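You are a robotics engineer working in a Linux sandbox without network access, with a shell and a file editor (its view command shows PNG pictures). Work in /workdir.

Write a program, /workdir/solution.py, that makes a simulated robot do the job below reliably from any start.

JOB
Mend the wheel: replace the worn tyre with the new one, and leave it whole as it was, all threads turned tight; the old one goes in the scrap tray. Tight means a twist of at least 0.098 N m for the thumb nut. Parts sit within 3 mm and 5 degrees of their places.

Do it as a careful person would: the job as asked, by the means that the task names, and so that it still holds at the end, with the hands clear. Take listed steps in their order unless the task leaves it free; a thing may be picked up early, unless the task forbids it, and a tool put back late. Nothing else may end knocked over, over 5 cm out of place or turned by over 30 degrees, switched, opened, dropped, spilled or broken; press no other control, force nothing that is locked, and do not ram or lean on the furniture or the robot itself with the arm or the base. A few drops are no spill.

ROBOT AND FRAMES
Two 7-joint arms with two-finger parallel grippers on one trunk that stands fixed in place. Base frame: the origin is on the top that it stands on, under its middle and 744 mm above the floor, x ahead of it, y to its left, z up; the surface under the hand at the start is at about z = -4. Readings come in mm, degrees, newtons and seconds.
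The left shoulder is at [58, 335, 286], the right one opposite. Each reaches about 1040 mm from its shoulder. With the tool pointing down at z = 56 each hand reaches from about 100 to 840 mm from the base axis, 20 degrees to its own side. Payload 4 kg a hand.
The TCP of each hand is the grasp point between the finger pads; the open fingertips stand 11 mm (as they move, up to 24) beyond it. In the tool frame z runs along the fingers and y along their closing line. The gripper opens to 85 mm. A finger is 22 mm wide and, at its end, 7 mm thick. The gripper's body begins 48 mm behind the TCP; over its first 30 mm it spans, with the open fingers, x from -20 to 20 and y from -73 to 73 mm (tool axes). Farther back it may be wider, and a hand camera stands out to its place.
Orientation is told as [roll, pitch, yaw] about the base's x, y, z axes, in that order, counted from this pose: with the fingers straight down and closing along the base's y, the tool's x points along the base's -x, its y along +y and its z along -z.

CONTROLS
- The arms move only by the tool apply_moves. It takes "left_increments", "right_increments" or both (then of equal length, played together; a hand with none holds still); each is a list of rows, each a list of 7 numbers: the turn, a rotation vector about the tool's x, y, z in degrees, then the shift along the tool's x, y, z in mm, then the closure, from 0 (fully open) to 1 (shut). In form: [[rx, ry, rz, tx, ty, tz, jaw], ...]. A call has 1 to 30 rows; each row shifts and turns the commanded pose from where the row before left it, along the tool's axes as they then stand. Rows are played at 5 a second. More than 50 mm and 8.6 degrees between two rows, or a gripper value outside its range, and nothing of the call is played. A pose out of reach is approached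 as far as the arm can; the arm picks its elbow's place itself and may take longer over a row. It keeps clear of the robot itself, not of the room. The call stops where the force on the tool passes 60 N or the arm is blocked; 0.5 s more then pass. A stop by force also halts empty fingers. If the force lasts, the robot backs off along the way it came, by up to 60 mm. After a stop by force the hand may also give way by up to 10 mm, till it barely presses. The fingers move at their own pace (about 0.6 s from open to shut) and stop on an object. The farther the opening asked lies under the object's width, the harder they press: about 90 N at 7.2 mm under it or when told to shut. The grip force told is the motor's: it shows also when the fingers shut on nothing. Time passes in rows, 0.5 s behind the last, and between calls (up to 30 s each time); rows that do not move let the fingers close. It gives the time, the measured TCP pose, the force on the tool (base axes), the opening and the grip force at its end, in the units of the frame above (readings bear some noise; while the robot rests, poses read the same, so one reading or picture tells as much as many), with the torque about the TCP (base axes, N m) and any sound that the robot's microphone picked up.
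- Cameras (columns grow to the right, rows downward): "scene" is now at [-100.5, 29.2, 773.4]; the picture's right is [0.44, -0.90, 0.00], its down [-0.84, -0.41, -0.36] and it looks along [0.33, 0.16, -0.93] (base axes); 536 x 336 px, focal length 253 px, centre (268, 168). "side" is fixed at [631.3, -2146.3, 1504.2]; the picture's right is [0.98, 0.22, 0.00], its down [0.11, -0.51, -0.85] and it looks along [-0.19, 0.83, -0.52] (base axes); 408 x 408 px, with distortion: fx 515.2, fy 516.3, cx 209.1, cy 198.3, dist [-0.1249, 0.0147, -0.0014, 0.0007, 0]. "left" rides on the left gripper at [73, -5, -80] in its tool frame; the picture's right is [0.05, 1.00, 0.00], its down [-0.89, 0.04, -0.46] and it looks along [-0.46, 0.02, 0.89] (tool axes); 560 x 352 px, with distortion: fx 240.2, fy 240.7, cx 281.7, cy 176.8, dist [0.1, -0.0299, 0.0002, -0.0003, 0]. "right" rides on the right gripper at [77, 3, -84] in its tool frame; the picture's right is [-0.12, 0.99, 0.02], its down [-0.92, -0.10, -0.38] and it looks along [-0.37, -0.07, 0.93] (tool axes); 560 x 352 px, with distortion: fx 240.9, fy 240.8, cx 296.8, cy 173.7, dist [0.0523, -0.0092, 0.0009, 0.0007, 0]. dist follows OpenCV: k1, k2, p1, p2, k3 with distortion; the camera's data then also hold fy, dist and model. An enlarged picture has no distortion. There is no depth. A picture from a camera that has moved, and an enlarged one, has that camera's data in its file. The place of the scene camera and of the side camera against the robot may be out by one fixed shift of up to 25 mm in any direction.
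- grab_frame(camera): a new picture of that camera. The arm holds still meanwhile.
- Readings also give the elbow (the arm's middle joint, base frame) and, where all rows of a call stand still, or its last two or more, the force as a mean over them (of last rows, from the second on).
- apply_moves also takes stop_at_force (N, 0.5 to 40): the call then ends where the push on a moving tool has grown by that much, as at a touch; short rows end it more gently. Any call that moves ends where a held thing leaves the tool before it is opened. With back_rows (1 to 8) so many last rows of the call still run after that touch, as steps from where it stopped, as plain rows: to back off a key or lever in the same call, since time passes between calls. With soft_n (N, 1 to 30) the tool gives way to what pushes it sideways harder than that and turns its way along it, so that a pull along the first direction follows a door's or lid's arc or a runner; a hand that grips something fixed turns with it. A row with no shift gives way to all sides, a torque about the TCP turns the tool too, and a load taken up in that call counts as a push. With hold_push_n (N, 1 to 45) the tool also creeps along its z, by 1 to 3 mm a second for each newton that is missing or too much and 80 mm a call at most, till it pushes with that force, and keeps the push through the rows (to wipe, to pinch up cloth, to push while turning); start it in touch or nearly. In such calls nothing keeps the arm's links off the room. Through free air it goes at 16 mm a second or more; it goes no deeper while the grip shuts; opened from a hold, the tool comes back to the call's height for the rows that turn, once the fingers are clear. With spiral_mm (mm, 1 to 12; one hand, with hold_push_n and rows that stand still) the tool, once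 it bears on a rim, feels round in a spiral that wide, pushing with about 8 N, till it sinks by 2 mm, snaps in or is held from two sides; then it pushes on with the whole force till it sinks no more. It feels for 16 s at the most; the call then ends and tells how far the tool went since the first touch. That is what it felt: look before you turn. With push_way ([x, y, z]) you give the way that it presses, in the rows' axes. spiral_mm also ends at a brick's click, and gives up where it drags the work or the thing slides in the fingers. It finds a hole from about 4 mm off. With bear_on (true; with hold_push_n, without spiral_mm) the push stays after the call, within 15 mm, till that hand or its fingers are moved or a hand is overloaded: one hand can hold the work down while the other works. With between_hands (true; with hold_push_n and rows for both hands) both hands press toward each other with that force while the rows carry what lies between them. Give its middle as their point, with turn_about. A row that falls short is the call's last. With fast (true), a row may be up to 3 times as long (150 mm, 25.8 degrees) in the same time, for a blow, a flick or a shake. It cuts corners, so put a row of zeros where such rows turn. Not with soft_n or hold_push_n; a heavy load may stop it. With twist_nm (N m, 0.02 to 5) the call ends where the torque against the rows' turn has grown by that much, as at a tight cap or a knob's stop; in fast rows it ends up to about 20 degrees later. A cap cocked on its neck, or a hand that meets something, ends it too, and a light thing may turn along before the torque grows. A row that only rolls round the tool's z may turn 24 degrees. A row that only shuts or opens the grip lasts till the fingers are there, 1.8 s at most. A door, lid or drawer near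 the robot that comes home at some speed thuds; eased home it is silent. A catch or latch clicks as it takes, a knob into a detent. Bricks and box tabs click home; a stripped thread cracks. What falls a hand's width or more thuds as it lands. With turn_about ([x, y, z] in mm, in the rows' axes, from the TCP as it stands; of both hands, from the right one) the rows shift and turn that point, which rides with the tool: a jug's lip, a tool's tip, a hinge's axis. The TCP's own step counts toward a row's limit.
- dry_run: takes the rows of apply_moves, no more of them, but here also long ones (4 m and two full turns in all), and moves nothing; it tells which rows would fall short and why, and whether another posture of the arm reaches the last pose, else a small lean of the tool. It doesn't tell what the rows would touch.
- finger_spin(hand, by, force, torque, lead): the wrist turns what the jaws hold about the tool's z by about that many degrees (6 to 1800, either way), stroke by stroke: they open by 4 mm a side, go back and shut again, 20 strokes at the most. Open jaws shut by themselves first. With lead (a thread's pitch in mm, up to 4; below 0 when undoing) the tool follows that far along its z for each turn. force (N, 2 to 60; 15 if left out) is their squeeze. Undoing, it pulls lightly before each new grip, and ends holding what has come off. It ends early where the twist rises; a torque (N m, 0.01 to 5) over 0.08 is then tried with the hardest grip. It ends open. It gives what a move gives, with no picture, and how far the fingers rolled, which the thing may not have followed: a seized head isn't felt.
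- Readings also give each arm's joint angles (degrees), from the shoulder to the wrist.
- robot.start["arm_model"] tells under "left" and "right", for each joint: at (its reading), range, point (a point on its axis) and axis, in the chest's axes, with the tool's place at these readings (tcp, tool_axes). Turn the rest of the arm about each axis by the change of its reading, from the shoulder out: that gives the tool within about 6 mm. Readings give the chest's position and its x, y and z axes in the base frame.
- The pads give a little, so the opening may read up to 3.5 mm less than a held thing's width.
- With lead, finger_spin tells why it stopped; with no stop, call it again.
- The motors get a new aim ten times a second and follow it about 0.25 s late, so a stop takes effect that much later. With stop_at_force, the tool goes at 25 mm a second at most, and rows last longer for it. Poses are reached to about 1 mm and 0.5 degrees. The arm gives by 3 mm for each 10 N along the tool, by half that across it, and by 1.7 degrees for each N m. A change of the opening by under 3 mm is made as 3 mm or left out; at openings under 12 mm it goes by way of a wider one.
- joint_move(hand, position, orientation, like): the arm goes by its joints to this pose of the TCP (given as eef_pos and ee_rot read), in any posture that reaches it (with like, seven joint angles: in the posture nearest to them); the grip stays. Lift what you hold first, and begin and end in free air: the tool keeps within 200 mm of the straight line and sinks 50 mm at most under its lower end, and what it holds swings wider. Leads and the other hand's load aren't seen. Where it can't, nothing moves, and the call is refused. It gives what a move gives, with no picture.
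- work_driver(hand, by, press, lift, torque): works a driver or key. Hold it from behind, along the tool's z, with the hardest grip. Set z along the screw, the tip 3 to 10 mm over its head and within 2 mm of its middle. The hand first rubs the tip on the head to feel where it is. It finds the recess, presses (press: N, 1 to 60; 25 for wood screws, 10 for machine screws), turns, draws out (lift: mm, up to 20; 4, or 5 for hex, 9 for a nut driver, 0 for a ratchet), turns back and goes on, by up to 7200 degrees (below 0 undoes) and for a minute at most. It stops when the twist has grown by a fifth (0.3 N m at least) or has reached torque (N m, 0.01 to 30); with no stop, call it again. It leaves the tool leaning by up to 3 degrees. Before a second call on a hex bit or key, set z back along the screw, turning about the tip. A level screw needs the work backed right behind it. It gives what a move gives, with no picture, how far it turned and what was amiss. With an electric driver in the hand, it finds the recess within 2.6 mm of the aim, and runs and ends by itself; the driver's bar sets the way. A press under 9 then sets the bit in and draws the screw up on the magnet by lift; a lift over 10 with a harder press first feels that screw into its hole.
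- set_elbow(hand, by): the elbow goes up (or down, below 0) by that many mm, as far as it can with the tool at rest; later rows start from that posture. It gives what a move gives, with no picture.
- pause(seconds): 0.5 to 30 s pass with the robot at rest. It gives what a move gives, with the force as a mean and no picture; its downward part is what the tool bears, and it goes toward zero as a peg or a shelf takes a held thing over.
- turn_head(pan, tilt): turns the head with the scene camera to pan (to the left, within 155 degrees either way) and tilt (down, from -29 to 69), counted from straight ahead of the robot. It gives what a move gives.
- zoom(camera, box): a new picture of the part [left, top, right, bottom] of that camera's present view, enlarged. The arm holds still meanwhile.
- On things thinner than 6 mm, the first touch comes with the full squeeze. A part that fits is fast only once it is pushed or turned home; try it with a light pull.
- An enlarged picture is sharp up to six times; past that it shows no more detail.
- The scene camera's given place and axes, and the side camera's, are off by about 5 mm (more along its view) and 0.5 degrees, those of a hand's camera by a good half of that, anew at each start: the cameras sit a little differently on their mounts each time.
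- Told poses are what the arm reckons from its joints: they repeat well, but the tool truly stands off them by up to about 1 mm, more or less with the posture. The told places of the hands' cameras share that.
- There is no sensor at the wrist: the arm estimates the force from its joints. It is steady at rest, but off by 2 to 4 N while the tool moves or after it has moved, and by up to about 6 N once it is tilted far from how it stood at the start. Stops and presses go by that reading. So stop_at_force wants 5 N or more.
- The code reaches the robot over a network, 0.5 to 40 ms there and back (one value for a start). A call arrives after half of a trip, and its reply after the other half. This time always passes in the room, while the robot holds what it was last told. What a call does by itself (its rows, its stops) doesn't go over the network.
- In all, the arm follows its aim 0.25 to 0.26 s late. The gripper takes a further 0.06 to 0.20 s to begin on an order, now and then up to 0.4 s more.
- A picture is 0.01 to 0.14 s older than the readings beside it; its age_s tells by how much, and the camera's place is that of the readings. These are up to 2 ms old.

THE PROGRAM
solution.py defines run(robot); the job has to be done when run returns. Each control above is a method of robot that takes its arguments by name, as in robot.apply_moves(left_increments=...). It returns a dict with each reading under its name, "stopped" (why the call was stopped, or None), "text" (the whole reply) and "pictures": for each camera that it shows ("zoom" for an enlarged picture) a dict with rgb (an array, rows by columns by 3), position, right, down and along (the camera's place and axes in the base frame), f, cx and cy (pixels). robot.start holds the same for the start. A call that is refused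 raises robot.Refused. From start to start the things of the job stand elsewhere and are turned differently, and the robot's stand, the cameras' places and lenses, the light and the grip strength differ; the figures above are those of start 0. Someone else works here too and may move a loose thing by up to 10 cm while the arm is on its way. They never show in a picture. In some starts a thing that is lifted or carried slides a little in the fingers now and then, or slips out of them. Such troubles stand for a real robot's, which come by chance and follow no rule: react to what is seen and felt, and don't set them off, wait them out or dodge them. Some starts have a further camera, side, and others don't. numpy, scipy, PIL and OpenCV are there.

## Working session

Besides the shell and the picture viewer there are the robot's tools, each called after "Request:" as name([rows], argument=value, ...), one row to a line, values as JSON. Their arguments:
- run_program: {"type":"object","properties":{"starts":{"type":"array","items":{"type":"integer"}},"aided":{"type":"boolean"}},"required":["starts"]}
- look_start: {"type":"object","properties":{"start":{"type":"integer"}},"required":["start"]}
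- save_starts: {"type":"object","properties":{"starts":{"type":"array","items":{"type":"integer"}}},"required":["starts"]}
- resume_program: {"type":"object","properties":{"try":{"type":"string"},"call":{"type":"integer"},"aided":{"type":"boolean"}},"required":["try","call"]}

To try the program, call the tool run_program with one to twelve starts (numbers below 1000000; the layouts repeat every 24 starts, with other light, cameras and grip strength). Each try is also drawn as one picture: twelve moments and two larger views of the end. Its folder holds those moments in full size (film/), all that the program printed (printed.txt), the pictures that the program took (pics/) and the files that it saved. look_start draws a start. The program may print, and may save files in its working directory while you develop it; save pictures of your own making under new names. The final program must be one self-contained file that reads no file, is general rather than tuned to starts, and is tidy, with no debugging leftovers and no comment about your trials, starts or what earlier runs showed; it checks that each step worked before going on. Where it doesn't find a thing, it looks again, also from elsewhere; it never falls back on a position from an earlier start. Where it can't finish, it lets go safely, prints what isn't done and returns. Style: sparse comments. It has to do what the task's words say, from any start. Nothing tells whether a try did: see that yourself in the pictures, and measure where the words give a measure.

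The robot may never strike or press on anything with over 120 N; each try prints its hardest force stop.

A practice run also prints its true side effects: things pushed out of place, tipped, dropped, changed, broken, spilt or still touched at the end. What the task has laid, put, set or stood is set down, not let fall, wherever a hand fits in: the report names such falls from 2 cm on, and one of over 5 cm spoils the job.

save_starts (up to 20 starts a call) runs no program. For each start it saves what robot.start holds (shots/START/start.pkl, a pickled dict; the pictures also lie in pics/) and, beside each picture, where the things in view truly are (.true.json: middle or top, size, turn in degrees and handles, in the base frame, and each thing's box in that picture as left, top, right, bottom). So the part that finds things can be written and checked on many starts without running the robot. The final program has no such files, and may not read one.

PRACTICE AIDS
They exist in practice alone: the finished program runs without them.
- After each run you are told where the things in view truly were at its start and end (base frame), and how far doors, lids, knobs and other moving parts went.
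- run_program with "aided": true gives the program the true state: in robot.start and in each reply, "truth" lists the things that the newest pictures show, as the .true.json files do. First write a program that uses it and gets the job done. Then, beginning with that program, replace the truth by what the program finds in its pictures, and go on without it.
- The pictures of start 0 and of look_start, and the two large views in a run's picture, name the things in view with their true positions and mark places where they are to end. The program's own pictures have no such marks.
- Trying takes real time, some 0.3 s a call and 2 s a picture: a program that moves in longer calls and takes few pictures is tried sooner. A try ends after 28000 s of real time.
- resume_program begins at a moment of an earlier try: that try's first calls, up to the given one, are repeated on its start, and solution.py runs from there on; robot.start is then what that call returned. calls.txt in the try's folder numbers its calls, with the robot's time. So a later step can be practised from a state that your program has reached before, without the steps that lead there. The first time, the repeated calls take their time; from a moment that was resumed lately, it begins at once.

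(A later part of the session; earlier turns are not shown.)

```bash
cd /workdir && sed -n 1,520p solution.py
```

```text
"""Replaces the worn tyre of a rollator wheel.

The cap, nut, spacer and outer rim (with its bush and reflector) are laid on the bench, the
tyres are swapped, and the parts go back on in reverse order. Units: mm, degrees, newtons.
"""
from contextlib import suppress

import cv2
import numpy as np
from scipy import ndimage, sparse
from scipy.optimize import least_squares
from scipy.sparse.csgraph import dijkstra
from scipy.spatial.transform import Rotation

UP = np.array([0.0, 0.0, 1.0])
TOOL_DOWN = np.diag([-1.0, 1.0, -1.0])


class Stuck(Exception):
    """A step that can't be carried out."""


class Missed(Stuck):
    """A step that failed this time and may be tried again."""


class Lost(Missed):
    """The held thing has left the fingers."""


def turn(vector):
    return Rotation.from_rotvec(vector, degrees=True).as_matrix()


def turn_between(a, b):
    return Rotation.from_matrix(a.T @ b).as_rotvec(degrees=True)


def pointing_down(yaw, lean=0.0):
    """Tool axes for a yaw about the vertical and a lean about the closing line."""
    return turn(np.multiply.outer(yaw, UP)) @ TOOL_DOWN @ turn(np.multiply.outer(lean, [0, 1, 0]))


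def yaw_of(axes):
    return np.degrees(np.arctan2(-axes[0, 1], axes[1, 1]))


def wrap(angle, period=360):
    return (angle + period / 2) % period - period / 2


def heading(angle):
    a = np.radians(angle)
    return np.stack([np.cos(a), np.sin(a), np.zeros_like(a)], -1)


def bearing(vector):
    return np.degrees(np.arctan2(vector[..., 1], vector[..., 0]))


def length(vector):
    return np.sqrt(np.sum(np.square(vector), -1))


def at_height(point, z):
    return np.array([point[0], point[1], z], float)


def ramp(values, low, high):
    return np.clip((values - low) / (high - low), 0, 1)


def fingertip(opening):
    """How far the fingertips stand beyond the TCP."""
    return np.sqrt(57.15 ** 2 - (opening / 2 - 5.5) ** 2) - 32.8


class View:
    """A picture with its camera; a hand's picture also knows where the fingers are."""

    def __init__(self, picture):
        self.rgb = np.asarray(picture["rgb"], np.float32)
        self.eye = np.array(picture["position"], float)
        self.axes = np.column_stack([picture[k] for k in ("right", "down", "along")])
        self.focal = np.array([picture["f"], picture.get("fy", picture["f"])])
        self.middle = np.array([picture["cx"], picture["cy"]]) - 0.5
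        self.dist = picture.get("dist")
        self.size = np.array(self.rgb.shape[1::-1])
        self.open = np.ones(self.rgb.shape[:2], np.uint8)
        self.tcp = self.tool = None
        self.blurred = {}

    def project(self, points):
        local = (points - self.eye) @ self.axes
        flat = local[..., :2] / np.maximum(local[..., 2:], 1e-3)
        if self.dist is not None:
            k1, k2, p1, p2, k3 = self.dist
            x, y = np.clip(flat[..., 0], -2, 2), np.clip(flat[..., 1], -2, 2)
            r2 = np.minimum(x * x + y * y, 2.2)
            skew = np.stack([2 * p1 * x * y + p2 * (r2 + 2 * x * x),
                             p1 * (r2 + 2 * y * y) + 2 * p2 * x * y], -1)
            flat = flat * (1 + r2 * (k1 + r2 * (k2 + r2 * k3)))[..., None] + skew
        return np.clip(flat * self.focal + self.middle, -9000, 9000)

    def shows(self, pixels):
        return self.sample(pixels, self.open.astype(np.float32), cv2.BORDER_CONSTANT) > 0.99

    def sample(self, pixels, image=None, border=cv2.BORDER_REPLICATE):
        image = self.rgb if image is None else image
        flat = np.asarray(pixels, np.float32).reshape(-1, 2)
        padded = np.resize(flat, (len(flat) // 512 + 1, 512, 2))
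        values = cv2.remap(image, padded, None, cv2.INTER_LINEAR, borderMode=border)
        return values.reshape(-1, *image.shape[2:])[:len(flat)].reshape(pixels.shape[:-1] + image.shape[2:])

    def tones(self, blur):
        if blur not in self.blurred:
            self.blurred[blur] = np.log(cv2.GaussianBlur(self.rgb, (0, 0), blur) + 60)
        return self.blurred[blur]

    def hide(self, corners):
        """Marks the outline of a convex body as blocked."""
        corners = corners[(corners - self.eye) @ self.axes[:, 2] > 10]
        if len(corners) > 2:
            cv2.fillConvexPoly(self.open, cv2.convexHull(self.project(corners).astype(np.int32)), 0)

    def pixel_size(self, point):
        return max((point - self.eye) @ self.axes[:, 2], 1.0) / self.focal[0]


# Per kind: edge circles (radius, height) and solids (inner radius, outer radius, foot, top).
PROFILES = {
    "cap": ([(10, 0), (10, 11.7), (7, 14.8), (4.3, 0)], [(0, 10, 0, 11.7), (0, 7, 11.7, 14.8)]),
    "nut": ([(17.1, 0.8), (16.2, 10.8), (4.3, 10.7)], [(4.3, 17, 0, 10), (4.3, 16.2, 10, 10.8)]),
    "spacer": ([(13, 0.3), (13, 7.9), (4.3, 7.8)], [(4.3, 13, 0, 7.9)]),
    "rim": ([(56.7, 15), (17.7, 38.8), (4.5, 38.8)], [(0, 56.7, 0, 15), (0, 26, 15, 27), (4.5, 17.7, 27, 38.8)]),
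    "tip": ([(3, 0)], [(0, 3, -1, 0)]),
    "tyre": ([(73.6, 24.4), (50.3, 25.6)], [(50.3, 75.8, 5, 20), (50.3, 73.6, 0, 24.4), (50.3, 70, 0, 25.6)]),
    "wheel": ([(56.7, 30), (10, 86.2), (7, 89.3)],
              [(0, 56.7, 0, 30), (0, 26.5, 30, 42), (0, 18.5, 42, 76), (0, 10, 76, 86.2), (0, 7, 86.2, 89.3)]),
}
# The evenly coloured ring that each shows from above: inner radius, outer radius, height.
FACES = {"cap": (0, 10, 8), "nut": (6, 17, 8), "spacer": (6, 13, 6), "rim": (30, 56, 15),
         "tip": (0, 3, 0), "tyre": (52, 73, 24), "wheel": (30, 56, 30)}
# Heights over the face of the inner rim that bears the tyre.
SEATS = {"tyre": 0.0, "rim": 15.0, "spacer": 54.0, "nut": 62.7, "cap": 74.4}
BENCH, HUB_TOP, THREAD_START, AXLE_TIP, CAP_TOP = -33.7, 10.7, 69.8, 82.0, 89.3
TRAY_HALF, TRAY_HEIGHT, TRAY_FLOOR = 99.3, 25.0, 4.0
USUAL_SCALE = 0.96


class Shape:
    """The edges and the bulk of a thing, about the middle of its foot."""

    def __init__(self, kind, scale, dots=None):
        self.kind, self.scale, self.dots = kind, scale, dots
        points, tangents = [], []
        if kind == "tray":
            self.solids = np.zeros((0, 4))
            self.radius, self.height = TRAY_HALF * scale * 1.36, TRAY_HEIGHT * scale
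            self.face = np.array([0, TRAY_HALF, TRAY_HEIGHT / 2]) * scale
            for side in np.arange(4) * 90.0:
                along = heading(side + 90)
                for offset in np.linspace(-80, 80, 24):
                    points.append([heading(side) * TRAY_HALF + along * offset + UP * (TRAY_HEIGHT - 1)])
                    tangents.append([along])
        else:
            rings, solids = PROFILES[kind]
            self.solids = np.array(solids, float) * scale
            self.radius, self.height = self.solids[:, 1].max(), self.solids[:, 3].max()
            self.face = np.array(FACES[kind]) * scale
            circles = [(UP * z, r, int(20 + 10 * np.sqrt(r))) for r, z in rings]
            if dots is not None:
                circles += [(heading(dots + 60.0 * k) * 38.96 + UP * rings[0][1], 7.47, 20) for k in range(6)]
            for centre, r, count in circles:
                angles = np.arange(count) * 360.0 / count
                points.append(centre + r * heading(angles))
                tangents.append(heading(angles + 90))
        self.points, self.tangents = np.vstack(points) * scale, np.vstack(tangents)
        self.small = self.radius < 30

    def hull(self):
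        ring = heading(np.arange(0.0, 360, 45 if self.small else 15))
        return np.vstack([r * ring + z * UP for _, r, *ends in self.solids for z in ends])

    def edges(self, eye):
        """The edge points and tangents that an eye (in the thing's frame) sees past the thing itself."""
        rays = eye - self.points
        rays /= length(rays)[:, None]
        steps = np.geomspace(0.5, 2.5 * max(self.radius, self.height), 40)
        spots = self.points[:, None] + rays[:, None] * steps[:, None]
        r, z = length(spots[..., :2]), spots[..., 2]
        seen = np.ones(len(rays), bool)
        for inner, outer, foot, top in self.solids:
            seen &= ~((r > inner + 0.2) & (r < outer - 0.2) & (z > foot) & (z < top - 0.1)).any(1)
        flanks = self.flanks(eye, int(22 * ramp(length(eye[:2]) / length(eye), 0.75, 0.95)))
        return np.vstack([self.points[seen], flanks]), np.vstack([self.tangents[seen], 0 * flanks + UP])

    def flanks(self, eyes, count):
        """Points on the two lines along which a small part's side turns away from each eye."""
        heights = np.linspace(1.5, self.solids[0, 3] - 1.5, count) if self.small else np.zeros(0)
        angles = bearing(eyes)[..., None] + np.repeat([90, -90], len(heights))
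        return self.radius * heading(angles) + np.tile(heights, 2)[:, None] * UP


class Pose:
    """Where a thing is; support is the share of its visible edges that a picture bears out."""

    def __init__(self, at, axes=None, support=0.0):
        self.at = np.array(at, float)
        self.axes = np.eye(3) if axes is None else axes
        self.support = support

    def moved(self, step):
        return Pose(self.at + step[:3], turn(step[3:]) @ self.axes)

    def place(self, points):
        return points @ self.axes.T + self.at

    def within(self, at, axes):
        return Pose(axes.T @ (self.at - at), axes.T @ self.axes, self.support)

    def carried_by(self, at, axes):
        return Pose(at + axes @ self.at, axes @ self.axes, self.support)

    def tilt(self):
        return np.degrees(np.arccos(np.clip(self.axes[2, 2], -1, 1)))


def surroundings(shape, pose, margin):
    ring = (shape.radius + margin) * heading(np.arange(0.0, 360, 30))
    return pose.place(np.vstack([ring - margin / 2 * UP, ring + min(shape.height, 27) * UP, [(shape.height + margin) * UP]]))


def outline(view, shape, pose):
    """The visible edge points (thing's frame), with their pixels and normals."""
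    points, tangents = shape.edges(pose.axes.T @ (view.eye - pose.at))
    pixels = view.project(pose.place(points))
    along = view.project(pose.place(points + 0.1 * tangents)) - pixels
    normals = along[:, ::-1] * [1, -1] / (length(along)[:, None] + 1e-9)
    shown = view.shows(pixels)
    return points[shown], pixels[shown], normals[shown], len(points)


def nearest_edges(view, pixels, normals, reach):
    """Offsets along the normals to the best nearby edge, and whether there is one."""
    offsets = np.arange(-reach - 1, reach + 1.1, 0.5)
    tones = view.sample(pixels[:, None] + offsets[:, None] * normals[:, None], view.tones(0.9))
    slope = length(tones[:, 2:] - tones[:, :-2])
    peak = (slope[:, 1:-1] >= slope[:, :-2]) & (slope[:, 1:-1] >= slope[:, 2:])
    merit = peak * np.sqrt(slope[:, 1:-1]) * np.exp(-0.5 * (offsets[2:-2] / reach) ** 2)
    rows, k = np.arange(len(pixels)), merit.argmax(1) + 1
    a, b, c = slope[rows, k - 1], slope[rows, k], slope[rows, k + 1]
    found = peak[rows, k - 1] & (b > 0.022)
    return offsets[k + 1] + 0.25 * np.clip((a - c) / (a - 2 * b + c - 1e-9), -1, 1), found


def refine(view, shape, pose, freedom, reaches=(5, 3, 2, 1.5)):
    """Fits the pose to the picture's edges; the rows of freedom are the likely ways to be off."""
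    state = np.zeros(len(freedom))
    for reach in reaches:
        points, pixels, normals, _ = outline(view, shape, pose.moved(state @ freedom))
        if len(points) < 12:
            return Pose(pose.at, pose.axes)
        offsets, found = nearest_edges(view, pixels, normals, reach)
        slopes = np.column_stack([
            np.sum((view.project(pose.moved(state @ freedom + 0.01 * row).place(points)) - pixels) * normals, 1)
            for row in freedom]) / 0.01
        step = np.zeros(len(freedom))
        for spread in (reach, reach / 2, reach / 3, reach / 4):
            weights = found / (1 + ((offsets - slopes @ step) / spread) ** 2) ** 2
            step = np.linalg.solve(slopes.T @ (slopes * weights[:, None]) + 2 * np.eye(len(step)),
                                   slopes.T @ (weights * offsets) - 2 * state)
        state = state + step
    pose = pose.moved(state @ freedom)
    points, pixels, normals, total = outline(view, shape, pose)
    if len(points) >= 12:
        offsets, found = nearest_edges(view, pixels, normals, 3)
        close = abs(offsets) < max(1.0, 0.3 / view.pixel_size(pose.at))
        pose.support = np.sum(found & close) / max(len(points), 0.45 * total)
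    return pose


def fit(view, shape, pose, freedom, tries=1500):
    """Searches the poses that freedom allows, and refines the most promising ones."""
    if shape.kind == "rim":
        pose = Pose(pose.at, pose.axes @ turn(wrap(dot_phase(view, pose, shape) - shape.dots, 60) * UP))
    points, pixels, normals, _ = outline(view, shape, pose)
    if len(points) < 12:
        return Pose(pose.at, pose.axes)
    steps = np.random.default_rng(0).normal(size=(tries, len(freedom))) @ freedom
    steps *= np.linspace(0, 1, tries)[:, None] ** 0.5
    spots = np.einsum("nij,kj->nki", turn(steps[:, 3:]), points @ pose.axes.T) + pose.at + steps[:, None, :3]
    pixels, tones = view.project(spots), view.tones(1.5)

    def change(way):
        return length(view.sample(pixels + 2 * way, tones) - view.sample(pixels - 2 * way, tones))

    merit = np.tanh(np.maximum(change(normals) - 1.5 * change(normals[:, ::-1] * [1, -1]), 0) / 0.15).mean(1)
    starts = steps[[0, *np.argsort(-merit)[:5]]]
    return max((refine(view, shape, pose.moved(step), freedom) for step in starts), key=lambda p: p.support)


def sight(view, shape, pose, freedom, tries=1500):
    """A fit that keeps to the given height if it nearly can, as a picture tells distance least well."""
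    ray = (pose.at - view.eye) / length(pose.at - view.eye)
    seen = fit(view, shape, pose, np.vstack([freedom, [*(2 * ray), 0, 0, 0]]), tries)
    seen.at = seen.at - ray * np.clip((seen.at[2] - pose.at[2]) / ray[2], -4.5, 4.5)
    return seen


def ranged(view, shape, pose):
    """The pose at the distance that a near thing's size tells, if that clearly differs."""
    ray = (pose.at - view.eye) / length(pose.at - view.eye)
    ways = np.vstack([freedoms(1, 1, 0, 0.5, 0.5), [*(8 * ray), 0, 0, 0]])
    seen = max((refine(view, shape, Pose(pose.at + shift * ray, pose.axes), ways, (3, 2, 1.5, 1.5)) for shift in (-4, 0, 4)),
               key=lambda guess: guess.support)
    seen.at = seen.at - 0.5 * ray
    return seen if abs(seen.at[2] - pose.at[2]) > 1.6 and seen.support > 0.7 else pose


def freedoms(x, y, z, about_x=0.0, about_y=0.0, about_z=0.0, axes=np.eye(3), lever=np.zeros(3)):
    """Shifts along the axes and turns about them; lever leads from the pivot to the thing."""
    rows = np.diag([x, y, z, about_x, about_y, about_z]).astype(float) @ np.kron(np.eye(2), axes.T)
    rows[:, :3] += np.cross(np.radians(rows[:, 3:]), lever)
    return rows[length(rows) > 0]


def dot_phase(view, pose, shape):
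    """The bearing of the rim's six dots."""
    angles = np.arange(0.0, 360, 2)
    face = PROFILES[shape.kind][0][0][1]
    pixels = view.project(pose.place((38.96 * heading(angles) + UP * face) * shape.scale))
    facing = abs(wrap(angles - bearing(pose.axes.T @ (view.eye - pose.at)))) < 120
    keep = view.shows(pixels) & facing
    light = view.sample(pixels)[:, 1]
    return np.degrees(np.angle(np.sum((keep * (np.median(light) - light)) * np.exp(6j * np.radians(angles))))) / 6


def grid(centre, reach, step):
    line = np.arange(-round(reach / step), round(reach / step) + 1) * step
    return centre + np.stack(np.broadcast_arrays(line[:, None], line, 0.0), -1)


def colours(view, points):
    """Lightness, warmth and redness at the points, and whether the picture shows them."""
    pixels = view.project(points)
    red, green, blue = np.moveaxis(np.log(np.exp(view.sample(pixels, view.tones(0.9))) - 48), -1, 0)
    steep = view.eye[2] - points[..., 2] > 0.45 * length(view.eye - points)
    return np.stack([green, red - blue, red - green], -1), view.shows(pixels) & steep


def paints(view, points):
    """How grey and how red the points look against the bench's wood, and whether they are shown."""
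    colour, shown = colours(view, points)
    _, warmth, redness = np.moveaxis(colour - view.wood, -1, 0)
    red = ramp(redness - 0.3 * np.maximum(warmth, 0), 0.08, 0.2)
    return ramp(-warmth / view.wood_warmth, 0.25, 0.6) * (1 - red), red, shown


def share(values, shown, mask, least=0.4):
    """The mean of the values under a mask that slides over them."""
    mask = mask.astype(np.float32) / mask.sum()
    total, seen = (cv2.filter2D(np.float32(v), -1, mask, borderType=cv2.BORDER_CONSTANT) for v in (values * shown, shown))
    return total / np.maximum(seen, least)


def peaks(score, least, spread, count):
    """The middles of a map's highest summits."""
    summits, total = ndimage.label((score > ndimage.maximum_filter(score, int(spread)) - 0.005) & (score > least), np.ones((3, 3)))
    cells = np.round(ndimage.center_of_mass(summits > 0, summits, range(1, total + 1))).astype(int)
    return sorted(map(tuple, cells), key=lambda cell: -score[cell])[:count]


def find_wheel(view):
    """The whole wheel: a white disc between a dark tyre and an orange middle."""
    points = grid(55 * UP, 900, 4)
    colour, shown = colours(view, points)
    blue = colour @ [1, -1, 1]
    r = length(grid(0, 76, 4))
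    middle, disc, tyre = (share(blue, shown, (r >= a) & (r < b), 0.01) for a, b in ((0, 22), (30, 52), (58, 70)))
    score = (disc - np.maximum(middle, tyre)) * (share(1, shown, r < 70, 1) > 0.7)
    shape, poses = Shape("wheel", USUAL_SCALE), []
    for cell in peaks(score, 0.12, 25, 3):
        poses.append(fit(view, shape, Pose(points[cell] - 29 * UP), freedoms(3, 3, 0), 200))
        poses[-1].support *= score[cell]
    return max(poses, key=lambda pose: pose.support, default=None)


def patches(view, shape, near, reach):
    """Places near a point with the thing's colour and size, each with its likeness and the share in view."""
    step = max(shape.radius / 16, reach / 500)
    points = grid(near + shape.face[2] * UP, reach + 2 * shape.radius, step)
    grey, red, shown = paints(view, points)
    paint = red if shape.kind in ("cap", "tray") else grey
    r = length(grid(0, 1.9 * shape.radius, step))
    inner, outer, _ = shape.face
    margin = 0.12 * shape.radius + 5
    around = (r > shape.radius + margin) & (r < shape.radius + 2 * margin) | (r < inner - 20)
    score = share(paint, shown, (r >= inner) & (r < outer)) - 0.8 * share(paint, shown, around, 0.01)
    seen = share(1, shown, r < shape.radius, 1)
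    return [(at_height(points[cell], near[2]), score[cell], seen[cell]) for cell in peaks(score, 0.3, 1.5 * shape.radius / step, 4)]


def find(view, shape, near, reach):
    """The poses at which a picture shows such a thing lying level with a given point."""
    slack, poses = 2 + 0.07 * shape.radius, []
    ways = freedoms(slack, slack, 1.5, about_z=12 * (shape.kind == "tray"))
    for at, likeness, seen in patches(view, shape, near, reach):
        pose = max((fit(view, shape, Pose(at, turn(yaw * UP)), ways, 500)
                    for yaw in ((0, 30, 60) if shape.kind == "tray" else (0,))), key=lambda pose: pose.support)
        if pose.support > 0.55:
            poses.append(Pose(pose.at, pose.axes, (pose.support + likeness) / 2 * (0.7 + 0.3 * seen)))
    return poses


def edge_maps(view, spread):
    """For eight directions in the picture, the strength of nearby edges that run that way."""
    dy, dx = np.gradient(view.tones(1.5), axis=(0, 1))
    doubled = -np.sum((dx + 1j * dy) ** 2, -1)
    strength = np.tanh(np.sqrt(abs(doubled)) / 0.03)
    maps = [np.float32(strength * ramp(np.cos(np.angle(doubled) - k * np.pi / 4), 0.4, 0.9)) for k in range(8)]
    return np.array([cv2.blur(cv2.dilate(m, np.ones((spread, spread))), (spread, spread)) - 0.5 * cv2.blur(np.float32(strength), (21, 21))
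                     for m in maps])


def find_fallen(view, shape, near, reach, ground):
    """Poses at any tilt for a thing near a point, best first; ground gives the height of what bears it."""
    rng, slack = np.random.default_rng(0), 1.5 + 0.05 * shape.radius
    maps = np.where(view.open, edge_maps(view, 3 if shape.small else 7), 0.15)
    maps = np.pad(maps, ((0, 0), (1, 1), (1, 1)))
    some = slice(None, None, len(shape.points) // 36)
    tilts = {"cap": (0, 0, 90, 90, 90, 90, 180), "tyre": (0,), "rim": (0,)}.get(shape.kind, (0, 0, 90))

    def scatter(centre, spread):
        angles = rng.choice(tilts, 4000) + rng.choice((0, 8, 22), 4000) * rng.normal(size=4000)
        axes = turn(heading(rng.uniform(0, 360, 4000)) * angles[:, None]).transpose(0, 2, 1)
        at = at_height(centre, 0) + heading(rng.uniform(0, 360, (4000, 1))) * spread * rng.random((4000, 1, 1)) ** 0.7
        hull = at + shape.hull() @ axes
        at[:, 0, 2] = (ground(hull) - hull[..., 2]).max(1)
        flanks = shape.flanks(np.sum((view.eye - at) * axes, -1), 8) @ axes
        pixels = view.project(at + np.hstack([shape.points[some] @ axes, flanks]))
        ways = bearing(view.project(at + np.hstack([(shape.points + shape.tangents)[some] @ axes, flanks + axes[:, 2:]])) - pixels)
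        x, y = np.moveaxis(np.clip(pixels + 1.5, 0, view.size + 1).astype(int), -1, 0)
        return zip(maps[np.round(ways / 22.5).astype(int) % 8, y, x].mean(1), at[:, 0], axes.transpose(0, 2, 1))

    def best_in(areas):
        starts = []
        for _, at, axes in sorted((entry for area in areas for entry in scatter(*area)), key=lambda entry: -entry[0])[:1500]:
            if len(starts) < 20 and all(length(at - pose.at) > 4 * slack or axes[:, 2] @ pose.axes[:, 2] < 0.9 for pose in starts):
                starts.append(Pose(at, axes))
        return ranked(fit(view, shape, pose, freedoms(slack, slack, slack, 7, 7, axes=pose.axes), 500) for pose in starts)

    def ranked(poses):
        return sorted((pose for pose in poses if pose.support > 0.5), key=lambda pose: -pose.support)

    poses = best_in([(near, reach)] * 20 + [(at, 8 + 0.3 * shape.radius) for at, _, _ in patches(view, shape, near, 1.5 * reach)])
    return ranked(poses + best_in([(pose.place(shape.height / 2 * UP), 12) for pose in poses[:5]] * 2))


def lodge(view, shape, pose, ground):
    """Fits a fallen thing so that it rests on the ground, and level unless the picture says otherwise."""
    if pose.tilt() > 90 and shape.kind not in ("cap", "rim"):
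        pose = Pose(pose.place(shape.height * UP), pose.axes * [1, -1, -1])
    level = turn(np.degrees(np.cross(pose.axes[:, 2], UP)) * np.sign(pose.axes[2, 2])) @ pose.axes
    fits = [fit(view, shape, pose, freedoms(2, 2, 2, 5, 5, axes=pose.axes))]
    if abs(pose.axes[2, 2]) > 0.9:
        fits.append(fit(view, shape, Pose(pose.at, level), freedoms(2, 2, 2)))
        fits[1].support += 0.08
    seen = max(fits, key=lambda pose: pose.support)
    hull, ray = seen.place(shape.hull()), seen.at - view.eye
    lift = (ground(hull) - hull[:, 2]).max()
    if abs(lift) < 10:
        seen.at = seen.at + ray * lift / ray[2]
    else:
        seen.support -= 0.1
    return seen


class Bench:
    """The bench top as a map: its edges, its bare wood, and what else stands on it."""

    STEP = 6.0

    def __init__(self, view, wheel):
        self.middle = wheel
        self.lay_out(wheel[2] + BENCH * USUAL_SCALE)
        self.inside = self.bare = abs(length(self.cells - wheel) - 150) < 50
        self.warmth = 1.0
        self.tint(view)
        white, shown = colours(view, wheel + 29 * UP + 49 * heading(np.arange(0.0, 360, 5)))
        self.warmth = max(view.wood[1] - np.percentile(white[shown, 1], 30), 0.25)
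        self.normals = self.offsets = None

    def lay_out(self, z):
        self.z, self.cells = z, grid(at_height(self.middle, z), 1000, self.STEP)

    def tint(self, view):
        """Notes the wood's colour in a picture, as each has a cast of its own."""
        colour, shown = colours(view, self.cells[self.bare])
        if shown.sum() < 30:
            colour, shown = colours(view, self.cells[self.inside])
        colour = colour[shown] if shown.any() else colour
        colour = colour[::len(colour) // 400 + 1]
        alike = length(colour[:, None, 1:] - colour[:, 1:]) < 0.07
        wooden = (colour[:, 1] > 0.28) & (colour[:, 2] < 0.85 * colour[:, 1])
        view.wood = np.median(colour[alike[np.argmax(alike.sum(1) * (0.2 + wooden))]], 0)
        view.wood_warmth = self.warmth
        return view

    def woods(self, view):
        grey, red, shown = paints(view, self.cells)
        return (np.maximum(grey, red) < 0.5) & shown, shown

    def borders(self, view):
        """Where the wood ends in a picture: places, outward bearings and weights."""
        colour, shown = colours(view, self.cells)
        smooth = cv2.GaussianBlur((colour - view.wood) * [1, 2, 4], (0, 0), 1.3)
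        wood = ramp(np.hypot(smooth[..., 1] / self.warmth, 3 * (smooth[..., 2] - 0.9 * smooth[..., 1])), 0.75, 0.35)
        dx, dy = np.gradient(smooth, axis=(0, 1))
        cells = np.argwhere((length(np.hypot(dx, dy)) > 0.015) & ndimage.binary_erosion(shown, iterations=3))
```

```bash
cd /workdir && sed -n 521,1050p solution.py
```

```text
        ways = np.degrees(np.angle(np.sum((dx + 1j * dy)[tuple(cells.T)] ** 2, -1))) / 2
        cells, ways = np.vstack([cells, cells]), np.hstack([ways, ways + 180])
        hop = np.round(2.6 * heading(ways)[:, :2]).astype(int)
        before, beyond = tuple((cells - hop).T), tuple((cells + hop).T)
        weights = wood[before] * (1 - 0.5 * wood[beyond]) * ramp(length(smooth[before] - smooth[beyond]), 0.06, 0.2)
        return np.column_stack([self.cells[tuple(cells.T)] - self.middle, ways, weights])[weights > 0]

    def trace(self, views):
        """Finds the rectangle that the innermost straight borders of the wood form."""
        borders = np.vstack([self.borders(view) for view in views])
        offsets = np.arange(0, 1000, self.STEP)
        feet = np.array([*SHOULDERS.values(), np.zeros(3)]) - self.middle

        def votes(angle):
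            alike = borders[abs(wrap(borders[:, 3] - angle)) < 12]
            counts = np.histogram(alike[:, :3] @ heading(angle), np.append(offsets, 1e3) - 3, weights=alike[:, 4])[0]
            counts = ndimage.gaussian_filter1d(counts, 1) - ndimage.gaussian_filter1d(counts, 6)
            possible = offsets > max((feet @ heading(angle)).max() - 25, 50)
            inner = np.maximum.accumulate(np.append(np.zeros(5), (counts * possible)[:-5]))
            return np.where(possible, counts - 0.8 * inner, -1e6), counts.max()

        def pair(angle, low, high):
            (ahead, a), (behind, b), span = votes(angle), votes(angle + 180), offsets[:, None] + offsets
            total = np.where((span > low) & (span < high), ahead[:, None] + behind, -1e6)
            i, j = np.unravel_index(total.argmax(), total.shape)
            return total[i, j] + a + b, offsets[i], offsets[j]

        fits = [(angle, pair(angle, 690, 790), pair(angle + 90, 1250, 1400)) for angle in np.arange(0.0, 180)]
        angle, across, along = max(fits, key=lambda entry: entry[1][0] + entry[2][0])
        self.normals = heading(angle + np.array([0.0, 180, 90, 270]))
        self.offsets = np.array(across[1:] + along[1:]) + self.normals @ self.middle
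        self.inside = self.margin(self.cells) > 0
        self.bare = self.inside & np.any([self.woods(view)[0] for view in views], 0)

    def margin(self, points):
        return (self.offsets - points @ self.normals.T).min(-1)

    def fixtures(self, views, known):
        """Tall prisms over whatever stands on the bench besides the known bodies, and the wall behind it."""
        wood, other, red = (np.zeros_like(self.inside) for _ in range(3))
        for view in views:
            whole, view.open = view.open, view.open.copy()
            for body in known:
                view.hide(body.corners)
            bare, shown = self.woods(view)
            wood, other, red = wood | bare, other | shown, red | shown & (paints(view, self.cells)[1] > 0.5)
            view.open = whole
        taken = other & ~wood & (self.margin(self.cells) > 25)
        taken = ndimage.binary_closing(taken, iterations=2)
        taken = ndimage.binary_opening(taken, length(grid(0, 5, 1)) < 5) | ndimage.binary_opening(taken & red, iterations=3)
        labels, count = ndimage.label(taken)
        hulls = []
        for label in 1 + np.argsort(-np.bincount(labels.ravel(), minlength=count + 1)[1:]):
            blob = ndimage.binary_dilation(labels == label, iterations=6, mask=other & ~wood & self.inside)
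            hull = cv2.approxPolyDP(cv2.convexHull(np.float32(self.cells[blob][:, :2])), 4, True)[:, 0]
            hulls.append(np.column_stack([hull, np.full(len(hull), self.z)]))
        back = np.argmin((self.offsets - self.normals @ hulls[0].mean(0))[:2]) if hulls else 0
        blocks = [prism(hull, None if k else -self.normals[back]) for k, hull in enumerate(hulls)]
        return blocks, Block([self.normals[back] * (self.offsets[back] - 15)], [-self.normals[back]])


def prism(foot, facing=None):
    """A tall body over an outline; with facing, it leans back from that side as the leaflet does."""
    sides = np.roll(foot, -1, 0) - foot
    normals, top = heading(bearing(sides) - 90), foot + 300 * UP
    slopes = [UP]
    if facing is not None:
        front = normals[np.argmax(length(sides) * (normals @ facing > 0.8))]
        top = top - np.maximum(160 - (foot @ front).max() + foot @ front, 0)[:, None] * front
        slopes.append((300 * front + 160 * UP) / 340)
    return Block(np.vstack([foot, top]), np.vstack([normals, heading(np.arange(0.0, 360, 30)), slopes]))


BALL = np.array([(x, y, z) for x in (-1, 0, 1) for y in (-1, 0, 1) for z in (-1, 0, 1) if x or y or z], float)
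BALL /= length(BALL)[:, None] * 0.95


class Capsule:
    def __init__(self, a, b, radius):
        self.a, self.b, self.radius = np.array(a, float), np.array(b, float), radius
        self.corners = np.vstack([self.a + radius * BALL, self.b + radius * BALL])

    def distance(self, points):
        along, offset = self.b - self.a, points - self.a
        share = np.clip(offset @ along / (along @ along + 1e-9), 0, 1)
        return length(offset - share[..., None] * along) - self.radius


class Drum:
    """An upright cylinder from the bench up, hollow if it has a bore."""

    def __init__(self, at, radius, top, bore=0.0):
        self.at, self.radius, self.top, self.bore = np.array(at[:2], float), radius, top, bore or -np.inf
        ring = radius * heading(np.arange(0.0, 360, 20))
        self.corners = np.vstack([ring + at_height(at, 0), ring + at_height(at, top)])

    def distance(self, points):
        r = length(points[..., :2] - self.at)
        out, over = np.maximum(r - self.radius, self.bore - r), points[..., 2] - self.top
        return np.where((out > 0) & (over > 0), np.hypot(out, over), np.maximum(out, over))


class Block:
    """A convex body, given by its corners and the outward normals of its faces."""

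    def __init__(self, corners, normals):
        self.corners, self.normals = np.array(corners, float), np.array(normals, float)
        self.offsets = (self.corners @ self.normals.T).max(0)

    def distance(self, points):
        return (points @ self.normals.T - self.offsets).max(-1)


SHOULDERS = {"left": np.array([60.0, 330, 286]), "right": np.array([60.0, -330, 286])}
UPPER_ARM, FOREARM, WRIST = 420.8, 314.3, 309.5
MAST = [Drum((0, 0), 68, 16), Drum((0, 0), 60, 72), Drum((0, 0), 46, 135),
        Capsule((62, 0, 143), (-85, 0, 143), 33), Capsule((-75, 0, 135), (-85, 0, 135), 44),
        Capsule((0, 0, 160), (-130, 0, 590), 28)]
HEAD = [Capsule((-130, 0, 590), (-160, 0, 690), 28), Capsule((-160, 0, 720), (-140, 0, 800), 70)]
COLUMNS = [body for s in SHOULDERS.values()
           for body in (Drum(s, 68, 10), Drum(s, 52, 290), Capsule(s, s, 76),
                        Capsule(at_height(s, 20) - (25, 0, 0), at_height(s, 90) - (25, 0, 0), 42))]


def posture(side, tcp, axes):
    """The elbow-up posture for tool poses: joint angles, elbow, wrist and the room left to the limits."""
    shoulder = SHOULDERS[side]
    wrist = tcp - WRIST * axes[..., 2]
    offset = wrist - shoulder
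    span = length(offset)
    d = np.clip(span, 120, UPPER_ARM + FOREARM - 0.1)
    bend = np.arccos((d * d - UPPER_ARM ** 2 - FOREARM ** 2) / (2 * UPPER_ARM * FOREARM))
    lift = np.arccos(offset[..., 2] / span) - np.arccos((UPPER_ARM ** 2 + d * d - FOREARM ** 2) / (2 * UPPER_ARM * d))
    swing = bearing(offset)
    out, across = heading(swing), heading(swing + 90)
    elbow = shoulder + UPPER_ARM * (np.sin(lift)[..., None] * out + np.cos(lift)[..., None] * UP)
    forward = np.sin(lift + bend)[..., None] * out + np.cos(lift + bend)[..., None] * UP
    hand = np.stack([np.cross(across, forward), across, forward], -2) @ (axes * [-1, -1, 1])
    twist = np.degrees(np.arctan2(hand[..., 1, 2], hand[..., 0, 2]))
    flex = np.degrees(np.arccos(np.clip(hand[..., 2, 2], -1, 1)))
    roll = np.degrees(np.arctan2(hand[..., 2, 1], -hand[..., 2, 0]))
    sign = 1 if side == "left" else -1
    joints = np.stack([-sign * swing, np.degrees(lift), 0 * swing, np.degrees(bend),
                       sign * twist, flex, sign * roll], -1)
    room = np.min([span - 243, 732 - span, length(offset[..., :2]) - 150, 2 * (160 - abs(swing)),
                   2 * (168 - abs(roll)), 2 * (116 - flex), 75 - abs(twist),
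                   np.maximum(4 * (np.degrees(lift) - 3), 6)], 0)
    return joints, elbow, wrist, room


def hand_balls(opening, camera):
    """Spheres (x, y, z, radius) in the tool frame that cover the hand and its camera."""
    tip, half = fingertip(opening), opening / 2
    balls = [(0, 0, -88, 40), (0, 0, -135, 44), (0, 0, -185, 44), (0, 0, -245, 44), (0, 0, -305, 52), (48, 0, -120, 24)]
    for sign in (1, -1):
        balls += [(0, sign * (half + 5), tip - 12, 12), (0, sign * (half + 12), tip - 38, 17),
                  (0, sign * (0.5 * half + 32), -45, 21), (0, sign * 50, -75, 23), (50, sign * 22, -165, 28),
                  (camera[0] + 5, camera[1] + sign * 12, camera[2] - 11, 21),
                  (camera[0] + 5, camera[1] + sign * 34, camera[2] - 11, 21)]
    return np.array(balls, float)


def load_balls(shape, grasp):
    """Spheres in the tool frame that cover a held thing."""
    r = min(shape.radius, 14.0)
    ring = (shape.radius - r) * heading(np.arange(0.0, 360, 360 if shape.small else 20)) + UP * min(r, shape.height / 2)
    return np.column_stack([grasp.place(ring), np.full(len(ring), r)])


class Space:
    """Tells where an arm, with its hand and load, has room, and finds ways through it.

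    A state is (x, y, z, yaw, lean) of the tool.
    """

    STEP, TURN = 28.0, 18.0

    def __init__(self, arm, balls, bodies, limb_bodies):
        self.side, self.balls, self.bodies, self.limb_bodies = arm.side, balls, bodies, limb_bodies
        self.barriers, self.excuses = arm.barriers, []

    def gaps(self, tcp, axes):
        """For each pose, the room to the arm's limits and then to each body; 60 stands for plenty."""
        tcp = np.atleast_2d(tcp)
        axes = np.broadcast_to(axes, (max(len(tcp), axes.size // 9), 3, 3))
        tcp = np.broadcast_to(tcp, (len(axes), 3))
        gaps = np.full((1 + len(self.bodies) + len(self.limb_bodies), len(tcp)), 60.0, np.float32)
        _, elbow, wrist, gaps[0] = posture(self.side, tcp, axes)
        for pose in self.barriers:
            gaps[0] = np.minimum(gaps[0], np.hypot(length(tcp - pose.at), 80 * length(axes[..., 0] - pose.axes[:, 0])) - 25)
        live = np.flatnonzero(gaps[0] > -40)
        elbow, wrist = elbow[live, None], wrist[live, None]
        centres = tcp[live, None] + self.balls[:, :3] @ axes[live].transpose(0, 2, 1)
        limbs = np.concatenate([elbow + (SHOULDERS[self.side] - elbow) * np.linspace(0, 0.6, 5)[:, None],
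                                elbow + (wrist - elbow) * np.linspace(0.2, 0.8, 4)[:, None]], 1)
        rows = iter(gaps[1:])
        for bodies, points, radii in ((self.bodies, centres, self.balls[:, 3]), (self.limb_bodies, limbs, 50)):
            middle = (points.min(1) + points.max(1)) / 2
            extent = (length(points - middle[:, None]) + radii).max(1) + 45
            for body, row in zip(bodies, rows):
                near = body.distance(middle) < extent
                row[live[near]] = (body.distance(points[near]) - radii).min(1)
        for place, allowance in self.excuses:
            gaps += allowance * ramp(length(tcp - place), 260, 60)
        return gaps

    def room(self, tcp, axes):
        return self.gaps(tcp, axes).min(0)

    def excuse(self, tcp, axes):
        """Accepts how near a pose is to things, so that a way out of it can be found."""
        self.excuses.append((tcp, np.maximum(9 - self.gaps(tcp, axes), 0)))

    def state_room(self, states):
        return self.room(states[:, :3], pointing_down(states[:, 3], states[:, 4]))

    def path_room(self, path):
        lines = [np.linspace(a, b, int(abs((b - a) / [8, 8, 12, 5, 4]).max()) + 2) for a, b in zip(path, path[1:])]
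        return self.state_room(np.vstack(lines)).min()

    def route(self, start, goal, levels):
        """States that lead to the goal by way of one or more of the levels, or None."""
        ends = np.array([start, goal], float)
        ends[:, 3] = np.unwrap(ends[:, 3], period=360)
        ample, leans = min(20, self.state_room(ends).min() - 3), np.unique(ends[:, 4])
        paths = []
        for z in levels:
            for lean in leans:
                paths.append(ends[[0, 0, 1, 1]])
                paths[-1][1:3, 2::2] = z, lean
                if self.path_room(paths[-1]) >= ample:
                    return paths[-1]
        for heights, leans in ((levels[:3], leans), (levels, np.union1d(leans, [0]))):
            states = self.search(ends, np.unique(heights), leans)
            paths += [] if states is None else [self.straighten(states)]
            best = max(paths, key=self.path_room)
            if self.path_room(best) >= min(ample, 8):
                return best
        return best if self.path_room(best) > 1 else None

    def straighten(self, states):
        rooms, kept = self.state_room(states), [0]
        while kept[-1] < len(states) - 1:
            i = kept[-1]
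            kept.append(next((j for j in range(len(states) - 1, i, -1)
                              if self.path_room(states[[i, j]]) >= min(30, rooms[i:j + 1].min() - 1)), i + 1))
        return states[kept]

    def search(self, ends, heights, leans, least=3.0):
        """The cheapest chain of grid states between two states; the less room, the dearer."""
        x, y, _ = SHOULDERS[self.side]
        states = np.stack(np.meshgrid(np.arange(x - 500, x + 830, self.STEP), np.arange(y - 830, y + 830, self.STEP),
                                      heights, np.arange(0, 360, self.TURN), leans, indexing="ij"), -1)
        index = np.arange(states.size // 5, dtype=np.int32).reshape(states.shape[:-1])
        states = np.vstack([states.reshape(-1, 5), ends])
        rooms, joints = np.full(len(states), -np.inf), np.zeros((len(states), 7), np.float32)
        places = states[index[..., 0, 0], :3]
        open_air = np.min([body.distance(places + 90 * UP) for body in self.bodies], 0) > 0
        wanted = np.append(index[open_air & (abs(length(places[..., :2] - (x, y)) - 460) < 390)], [-2, -1])
        for part in np.array_split(wanted, len(wanted) // 5000 + 1):
            tcp, axes = states[part, :3], pointing_down(states[part, 3], states[part, 4])
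            rooms[part], joints[part] = self.room(tcp, axes), posture(self.side, tcp, axes)[0]
        free, toll = rooms >= least, 1 + (40 / (np.clip(rooms - least, 0, 60) + 5)) ** 2
        moves = [(i - 1, j - 1, 0, k - 1, 0) for i, j, k in np.ndindex(3, 3, 3)][14:] + [(0, 0, 1, 0, 0), (0, 0, 0, 0, 1)]
        here = np.flatnonzero(free[:-2])
        links = []
        for there in [np.roll(index, move, range(5)).ravel()[here] for move in moves] + [0 * here + index.size + k for k in (0, 1)]:
            gap = states[here] - states[there]
            level = np.hypot(length(gap[:, :2]) / self.STEP, wrap(gap[:, 3]) / self.TURN)
            tiers = np.searchsorted(heights, states[here, 2]) - np.searchsorted(heights, states[there, 2])
            keep = free[there] & (level < 1.9) & (abs(tiers) <= (there < index.size))
            keep &= abs(joints[here] - joints[there]).max(1) < 60
            cost = (level + abs(gap[:, 2]) / self.STEP + abs(gap[:, 4]) / 6 + 0.01) * (toll[here] + toll[there])
            links.append((cost[keep], here[keep], there[keep]))
        cost, here, there = map(np.concatenate, zip(*links))
        graph = sparse.csr_matrix((cost, (here, there)), shape=(len(states),) * 2)
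        cost, before = dijkstra(graph, directed=False, indices=index.size + 1, return_predecessors=True)
        if not np.isfinite(cost[index.size]):
            return None
        chain = [index.size]
        while chain[-1] != index.size + 1:
            chain.append(before[chain[-1]])
        states = states[chain]
        states[:, 3] = np.unwrap(states[:, 3], period=360)
        return states


class Arm:
    """One arm with its gripper and hand camera."""

    def __init__(self, robot, side):
        self.robot, self.side = robot, side
        self.model = robot.start["arm_model"][side]
        self.chest = np.array(robot.start["chest position"])
        self.sound = ""
        self.read(robot.start)
        self.aim, self.aim_axes, self.width = self.tcp, self.axes, min(self.opening, 85.0)
        self.lens = View(robot.start["pictures"][side])
        self.mount = Pose(self.lens.eye, self.lens.axes).within(self.tcp, self.axes)
        self.mount_error = np.zeros(6)
        self.load = self.grasp = self.lost_at = None
        self.barriers = []

    def read(self, reply):
        self.reply = reply
        self.tcp = np.array(reply[self.side + "_eef_pos"])
        self.axes = Rotation.from_euler("xyz", reply[self.side + "_ee_rot"], degrees=True).as_matrix() @ TOOL_DOWN
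        self.force = np.array(reply[self.side + "_contact_force"])
        self.opening = reply[self.side + "_opening"]
        self.squeeze = reply[self.side + "_gripper_force"]
        self.joints = np.array(reply[self.side + "_joint angles"])
        self.stopped = reply["stopped"]
        if "heard: " in reply.get("text", ""):
            self.sound = reply["text"].split("heard: ")[1].split("\n")[0]

    def call(self, control, **arguments):
        """Runs a control that moves the tool by itself."""
        self.read(getattr(self.robot, control)(hand=self.side, **arguments))
        self.aim, self.aim_axes = self.tcp, self.axes

    def lean(self):
        return np.degrees(np.arcsin(np.clip(self.aim_axes[2, 0], -1, 1)))

    def joint_points(self):
        axes, shift, points = np.eye(3), np.zeros(3), []
        for point, axis, change in zip(self.model["point"], self.model["axis"], self.joints - self.model["at"]):
            points.append(axes @ point + shift + self.chest)
            joint = turn(np.array(axis) * change)
            axes, shift = axes @ joint, shift + axes @ (point - joint @ point)
        return points

    def limbs(self):
        points = self.joint_points()
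        return [Capsule(points[1], points[3], 56), Capsule(points[3], points[5], 52)]

    def bodies(self):
        camera = self.tcp + self.axes @ (self.mount.at + (5, 0, -11))
        sideways = self.axes[:, 1]
        return self.limbs() + [
            Capsule(self.tcp - WRIST * self.axes[:, 2], self.tcp - 70 * self.axes[:, 2], 56),
            Capsule(self.tcp - 25 * self.axes[:, 2] - 35 * sideways, self.tcp - 25 * self.axes[:, 2] + 35 * sideways, 48),
            Capsule(camera - 30 * sideways, camera + 30 * sideways, 32)]

    def balls(self):
        balls = hand_balls(self.opening, self.mount.at)
        return balls if self.load is None else np.vstack([balls, load_balls(self.load, self.grasp)])

    def rows_to(self, tcp, axes, step):
        spin, shift = turn_between(self.aim_axes, axes), tcp - self.aim
        count = int(max(1, np.ceil(length(shift) / step), np.ceil(length(spin) / 8)))
        return [[*(spin / count).tolist(), *((self.aim_axes @ turn(spin * k / count)).T @ shift / count).tolist(),
                 1 - self.width / 85] for k in range(count)]

    def play(self, rows, **options):
        """Plays rows and follows the commanded pose; tells whether they all ran."""
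        for first in range(0, len(rows), 30):
            part = rows[first:first + 30]
            self.read(self.robot.apply_moves(**{self.side + "_increments": part}, **options))
            begin = self.aim
            for row in part:
                self.aim, self.aim_axes = self.aim + self.aim_axes @ row[3:6], self.aim_axes @ turn(row[:3])
            if self.stopped and "on the row's line" in self.stopped:
                way = self.aim - begin
                self.aim = begin + way * ((self.tcp - begin) @ way) / (way @ way + 1e-9)
                if length(turn_between(self.aim_axes, self.axes)) > 1.5:
                    self.aim_axes = self.axes
                return False
            short = "out of reach" in self.reply["text"] or length(self.tcp - self.aim) > 12 + 0.8 * length(self.force)
            if self.stopped or short or "hold_push_n" in options:
                self.aim, self.aim_axes = self.tcp, self.axes
                return False
        return True

    def move(self, tcp, axes=None, step=40.0, touch=None):
        """A straight move; with touch, it ends at that force. Tells whether it ran to its end."""
        options = {} if touch is None else {"stop_at_force": touch}
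        done = self.play(self.rows_to(tcp, self.aim_axes if axes is None else axes, step), **options)
        self.check_load()
        if done and length(self.force) < 7 and length(self.tcp - self.aim) < 4:
            self.aim = self.aim + 0.25 * (self.tcp - self.aim)
            self.aim_axes = self.aim_axes @ turn(0.25 * turn_between(self.aim_axes, self.axes))
        return done

    def settle(self, tcp, axes=None, within=0.45):
        """Moves, then trims until the measured pose is close to the one asked."""
        self.move(tcp, axes, step=15)
        for _ in range(4):
            error = tcp - self.tcp
            if length(error[:2]) < within and abs(error[2]) < 0.7 or length(error) > 5:
                break
            self.play(self.rows_to(self.aim + 0.8 * error, self.aim_axes, 10))
        self.check_load()

    def rise(self, by, step=25.0):
        return self.move(self.aim + by * UP, step=step)

    def jaws(self, width):
        self.width = float(np.clip(width, 0, 85))
        for _ in range(3):
            before = self.opening
            self.play([[0, 0, 0, 0, 0, 0, 1 - self.width / 85]])
            if abs(self.opening - self.width) < 3.2 or self.squeeze > 8 or abs(self.opening - before) < 0.3:
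                break

    def clasp(self, width, force):
        """Shuts the fingers on a thing of that width until they press with that force; tells whether they hold it."""
        for pinch in (4.5, 8, 14):
            self.jaws(width - pinch)
            if self.squeeze > force or self.opening < width - 6:
                break
        return self.squeeze > 8 and -4.5 < self.opening - width < 4

    def release(self, width):
        self.load = self.grasp = None
        self.jaws(width)

    def check_load(self):
        if self.load is not None and self.squeeze < 4 and self.opening < self.width + 1.5:
            self.lost_at = self.grasp.carried_by(self.tcp, self.axes).at
            kind, self.load, self.grasp = self.load.kind, None, None
            raise Lost(f"the {kind} slipped out of the fingers")

    def sweep(self, tcp, yaw, lean, begin):
        """A straight move that turns the long way, too, from the yaw it begins with."""
        start, leaning, legs = self.aim, self.lean(), int(abs(yaw - begin) // 150) + 1
        if length(tcp - start) < 0.5 and length(turn_between(self.aim_axes, pointing_down(yaw, lean))) < 0.5:
            return True
        return all(self.move(start + (tcp - start) * share,
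                             pointing_down(begin + (yaw - begin) * share, leaning + (lean - leaning) * share),
                             step=40 if self.load is None else 28) for share in np.arange(1, legs + 1) / legs)

    def follow(self, route):
        """Goes along a route; if it is cut short, goes back and shuns that pose from now on."""
        for k in range(1, len(route)):
            if not self.sweep(route[k, :3], *route[k, 3:], route[k - 1, 3]):
                way, middle = route[k] - route[k - 1], route[k - 1:k + 1, 3].mean()
                route[k] = *self.tcp, middle + wrap(yaw_of(self.axes) - middle), self.lean()
                ahead = route[k] + 36 * way / (length(way * [1, 1, 1, 1.4, 1.4]) + 1e-9)
                self.barriers.append(Pose(ahead[:3], pointing_down(*ahead[3:])))
                while k and self.sweep(route[k - 1, :3], *route[k - 1, 3:], route[k, 3]):
                    k -= 1
                return False
            self.raise_elbow()
        return True

    def raise_elbow(self):
        if length(posture(self.side, self.tcp, self.axes)[1] - self.joint_points()[3]) > 75:
            self.call("set_elbow", by=100)

    def repose(self):
        """Goes back to the plain elbow-up posture, if the joints have wandered far from it."""
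        joints, _, _, room = posture(self.side, self.tcp, self.axes)
        if room > 0 and abs(joints - self.joints).max() > 45:
            angles = Rotation.from_matrix(self.axes @ TOOL_DOWN).as_euler("xyz", degrees=True)
            with suppress(self.robot.Refused):
                self.call("joint_move", position=self.tcp.tolist(), orientation=angles.tolist(), like=joints.tolist())

    def camera(self, tcp, axes):
        return Pose(self.mount.at + self.mount_error[:3], turn(self.mount_error[3:]) @ self.mount.axes).carried_by(tcp, axes)

    def remount(self, view):
        camera = self.camera(view.tcp, view.tool)
        view.eye, view.axes = camera.at, camera.axes

    def hide_fingers(self, view):
        tip, half = fingertip(self.opening), self.opening / 2
        pad = [(half - 0.5, tip + 0.5), (half + 9, tip + 0.5), (half + 15, tip - 6), (half - 0.5, tip - 38), (half + 22, tip - 38)]
        links = [(half, tip - 38), (half + 32, tip - 38), (5, -72), (78, -72)]
        for sign in (1, -1):
            for depth, section in ((11.5, pad), (21, links)):
                corners = np.array([(x, sign * y, z) for x in (-depth, depth) for y, z in section])
                view.hide(corners @ view.tool.T + view.tcp)

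    def look(self, around=None):
        """A picture from the hand; enlarged to the given points, if any."""
        picture = None
        if around is not None:
            self.lens.tcp, self.lens.tool = self.tcp, self.axes
            self.remount(self.lens)
            picture = enlarge(self.robot, self.side, self.lens, around)
        view = View(picture or self.robot.grab_frame(camera=self.side)["pictures"][self.side])
        view.tool = view.axes @ self.mount.axes.T
        view.tcp = view.eye - view.tool @ self.mount.at
        self.remount(view)
        self.hide_fingers(view)
        return view


def enlarge(robot, camera, view, points):
    """An enlarged picture that holds the points, or None where that gains nothing."""
    pixels = view.project(points)
    middle, half = (pixels.min(0) + pixels.max(0)) / 2, np.maximum(np.ptp(pixels, axis=0), 0.45 * view.size) / 2
    low, high = np.maximum(middle - half, 0), np.minimum(middle + half, view.size)
    if (high - low).min() < 20 or ((high - low) / view.size).max() > 0.85:
        return None
    return robot.zoom(camera=camera, box=[int(v) for v in (*low, *high)])["pictures"]["zoom"]


class Thing:
    def __init__(self, name, kind, mounted=False):
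        self.name, self.kind, self.mounted = name, kind, mounted
        self.shape, self.pose = Shape(kind, USUAL_SCALE), None
        self.grip = 55.0 if kind == "cap" else 36.0
        self.last_yaw, self.fallen, self.misses = None, False, []

    def body(self, margin=0.0):
        if self.kind == "tray":
            half = TRAY_HALF * self.shape.scale + margin
            corners = [(x, y, z) for x in (-half, half) for y in (-half, half) for z in (0, self.shape.height)]
            return Block(self.pose.place(np.array(corners)), [*heading(yaw_of(self.pose.axes) + np.arange(8) * 45.0), UP])
        return Drum(self.pose.at, self.shape.radius + margin, self.pose.at[2] + self.shape.height)


class Scene:
    """What is known of the bench and the things on it, and how the arms get about there."""

    def __init__(self, robot):
        self.robot = robot
        self.arms = [Arm(robot, side) for side in SHOULDERS]
        self.resting = set()
        self.cap, self.nut = Thing("axle cap", "cap", True), Thing("thumb nut", "nut", True)
        self.spacer, self.rim = Thing("spacer", "spacer", True), Thing("outer rim", "rim", True)
        self.worn, self.new = Thing("worn tyre", "tyre", True), Thing("new tyre", "tyre")
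        self.tray = Thing("scrap tray", "tray")
        self.things = [self.cap, self.nut, self.spacer, self.rim, self.worn, self.new, self.tray]
        self.hub = self.bench = self.wall = self.wheel_view = None
        self.scale, self.dots = USUAL_SCALE, None
        self.head_error = np.zeros(3)
        self.overviews, self.fixtures = [], []
```

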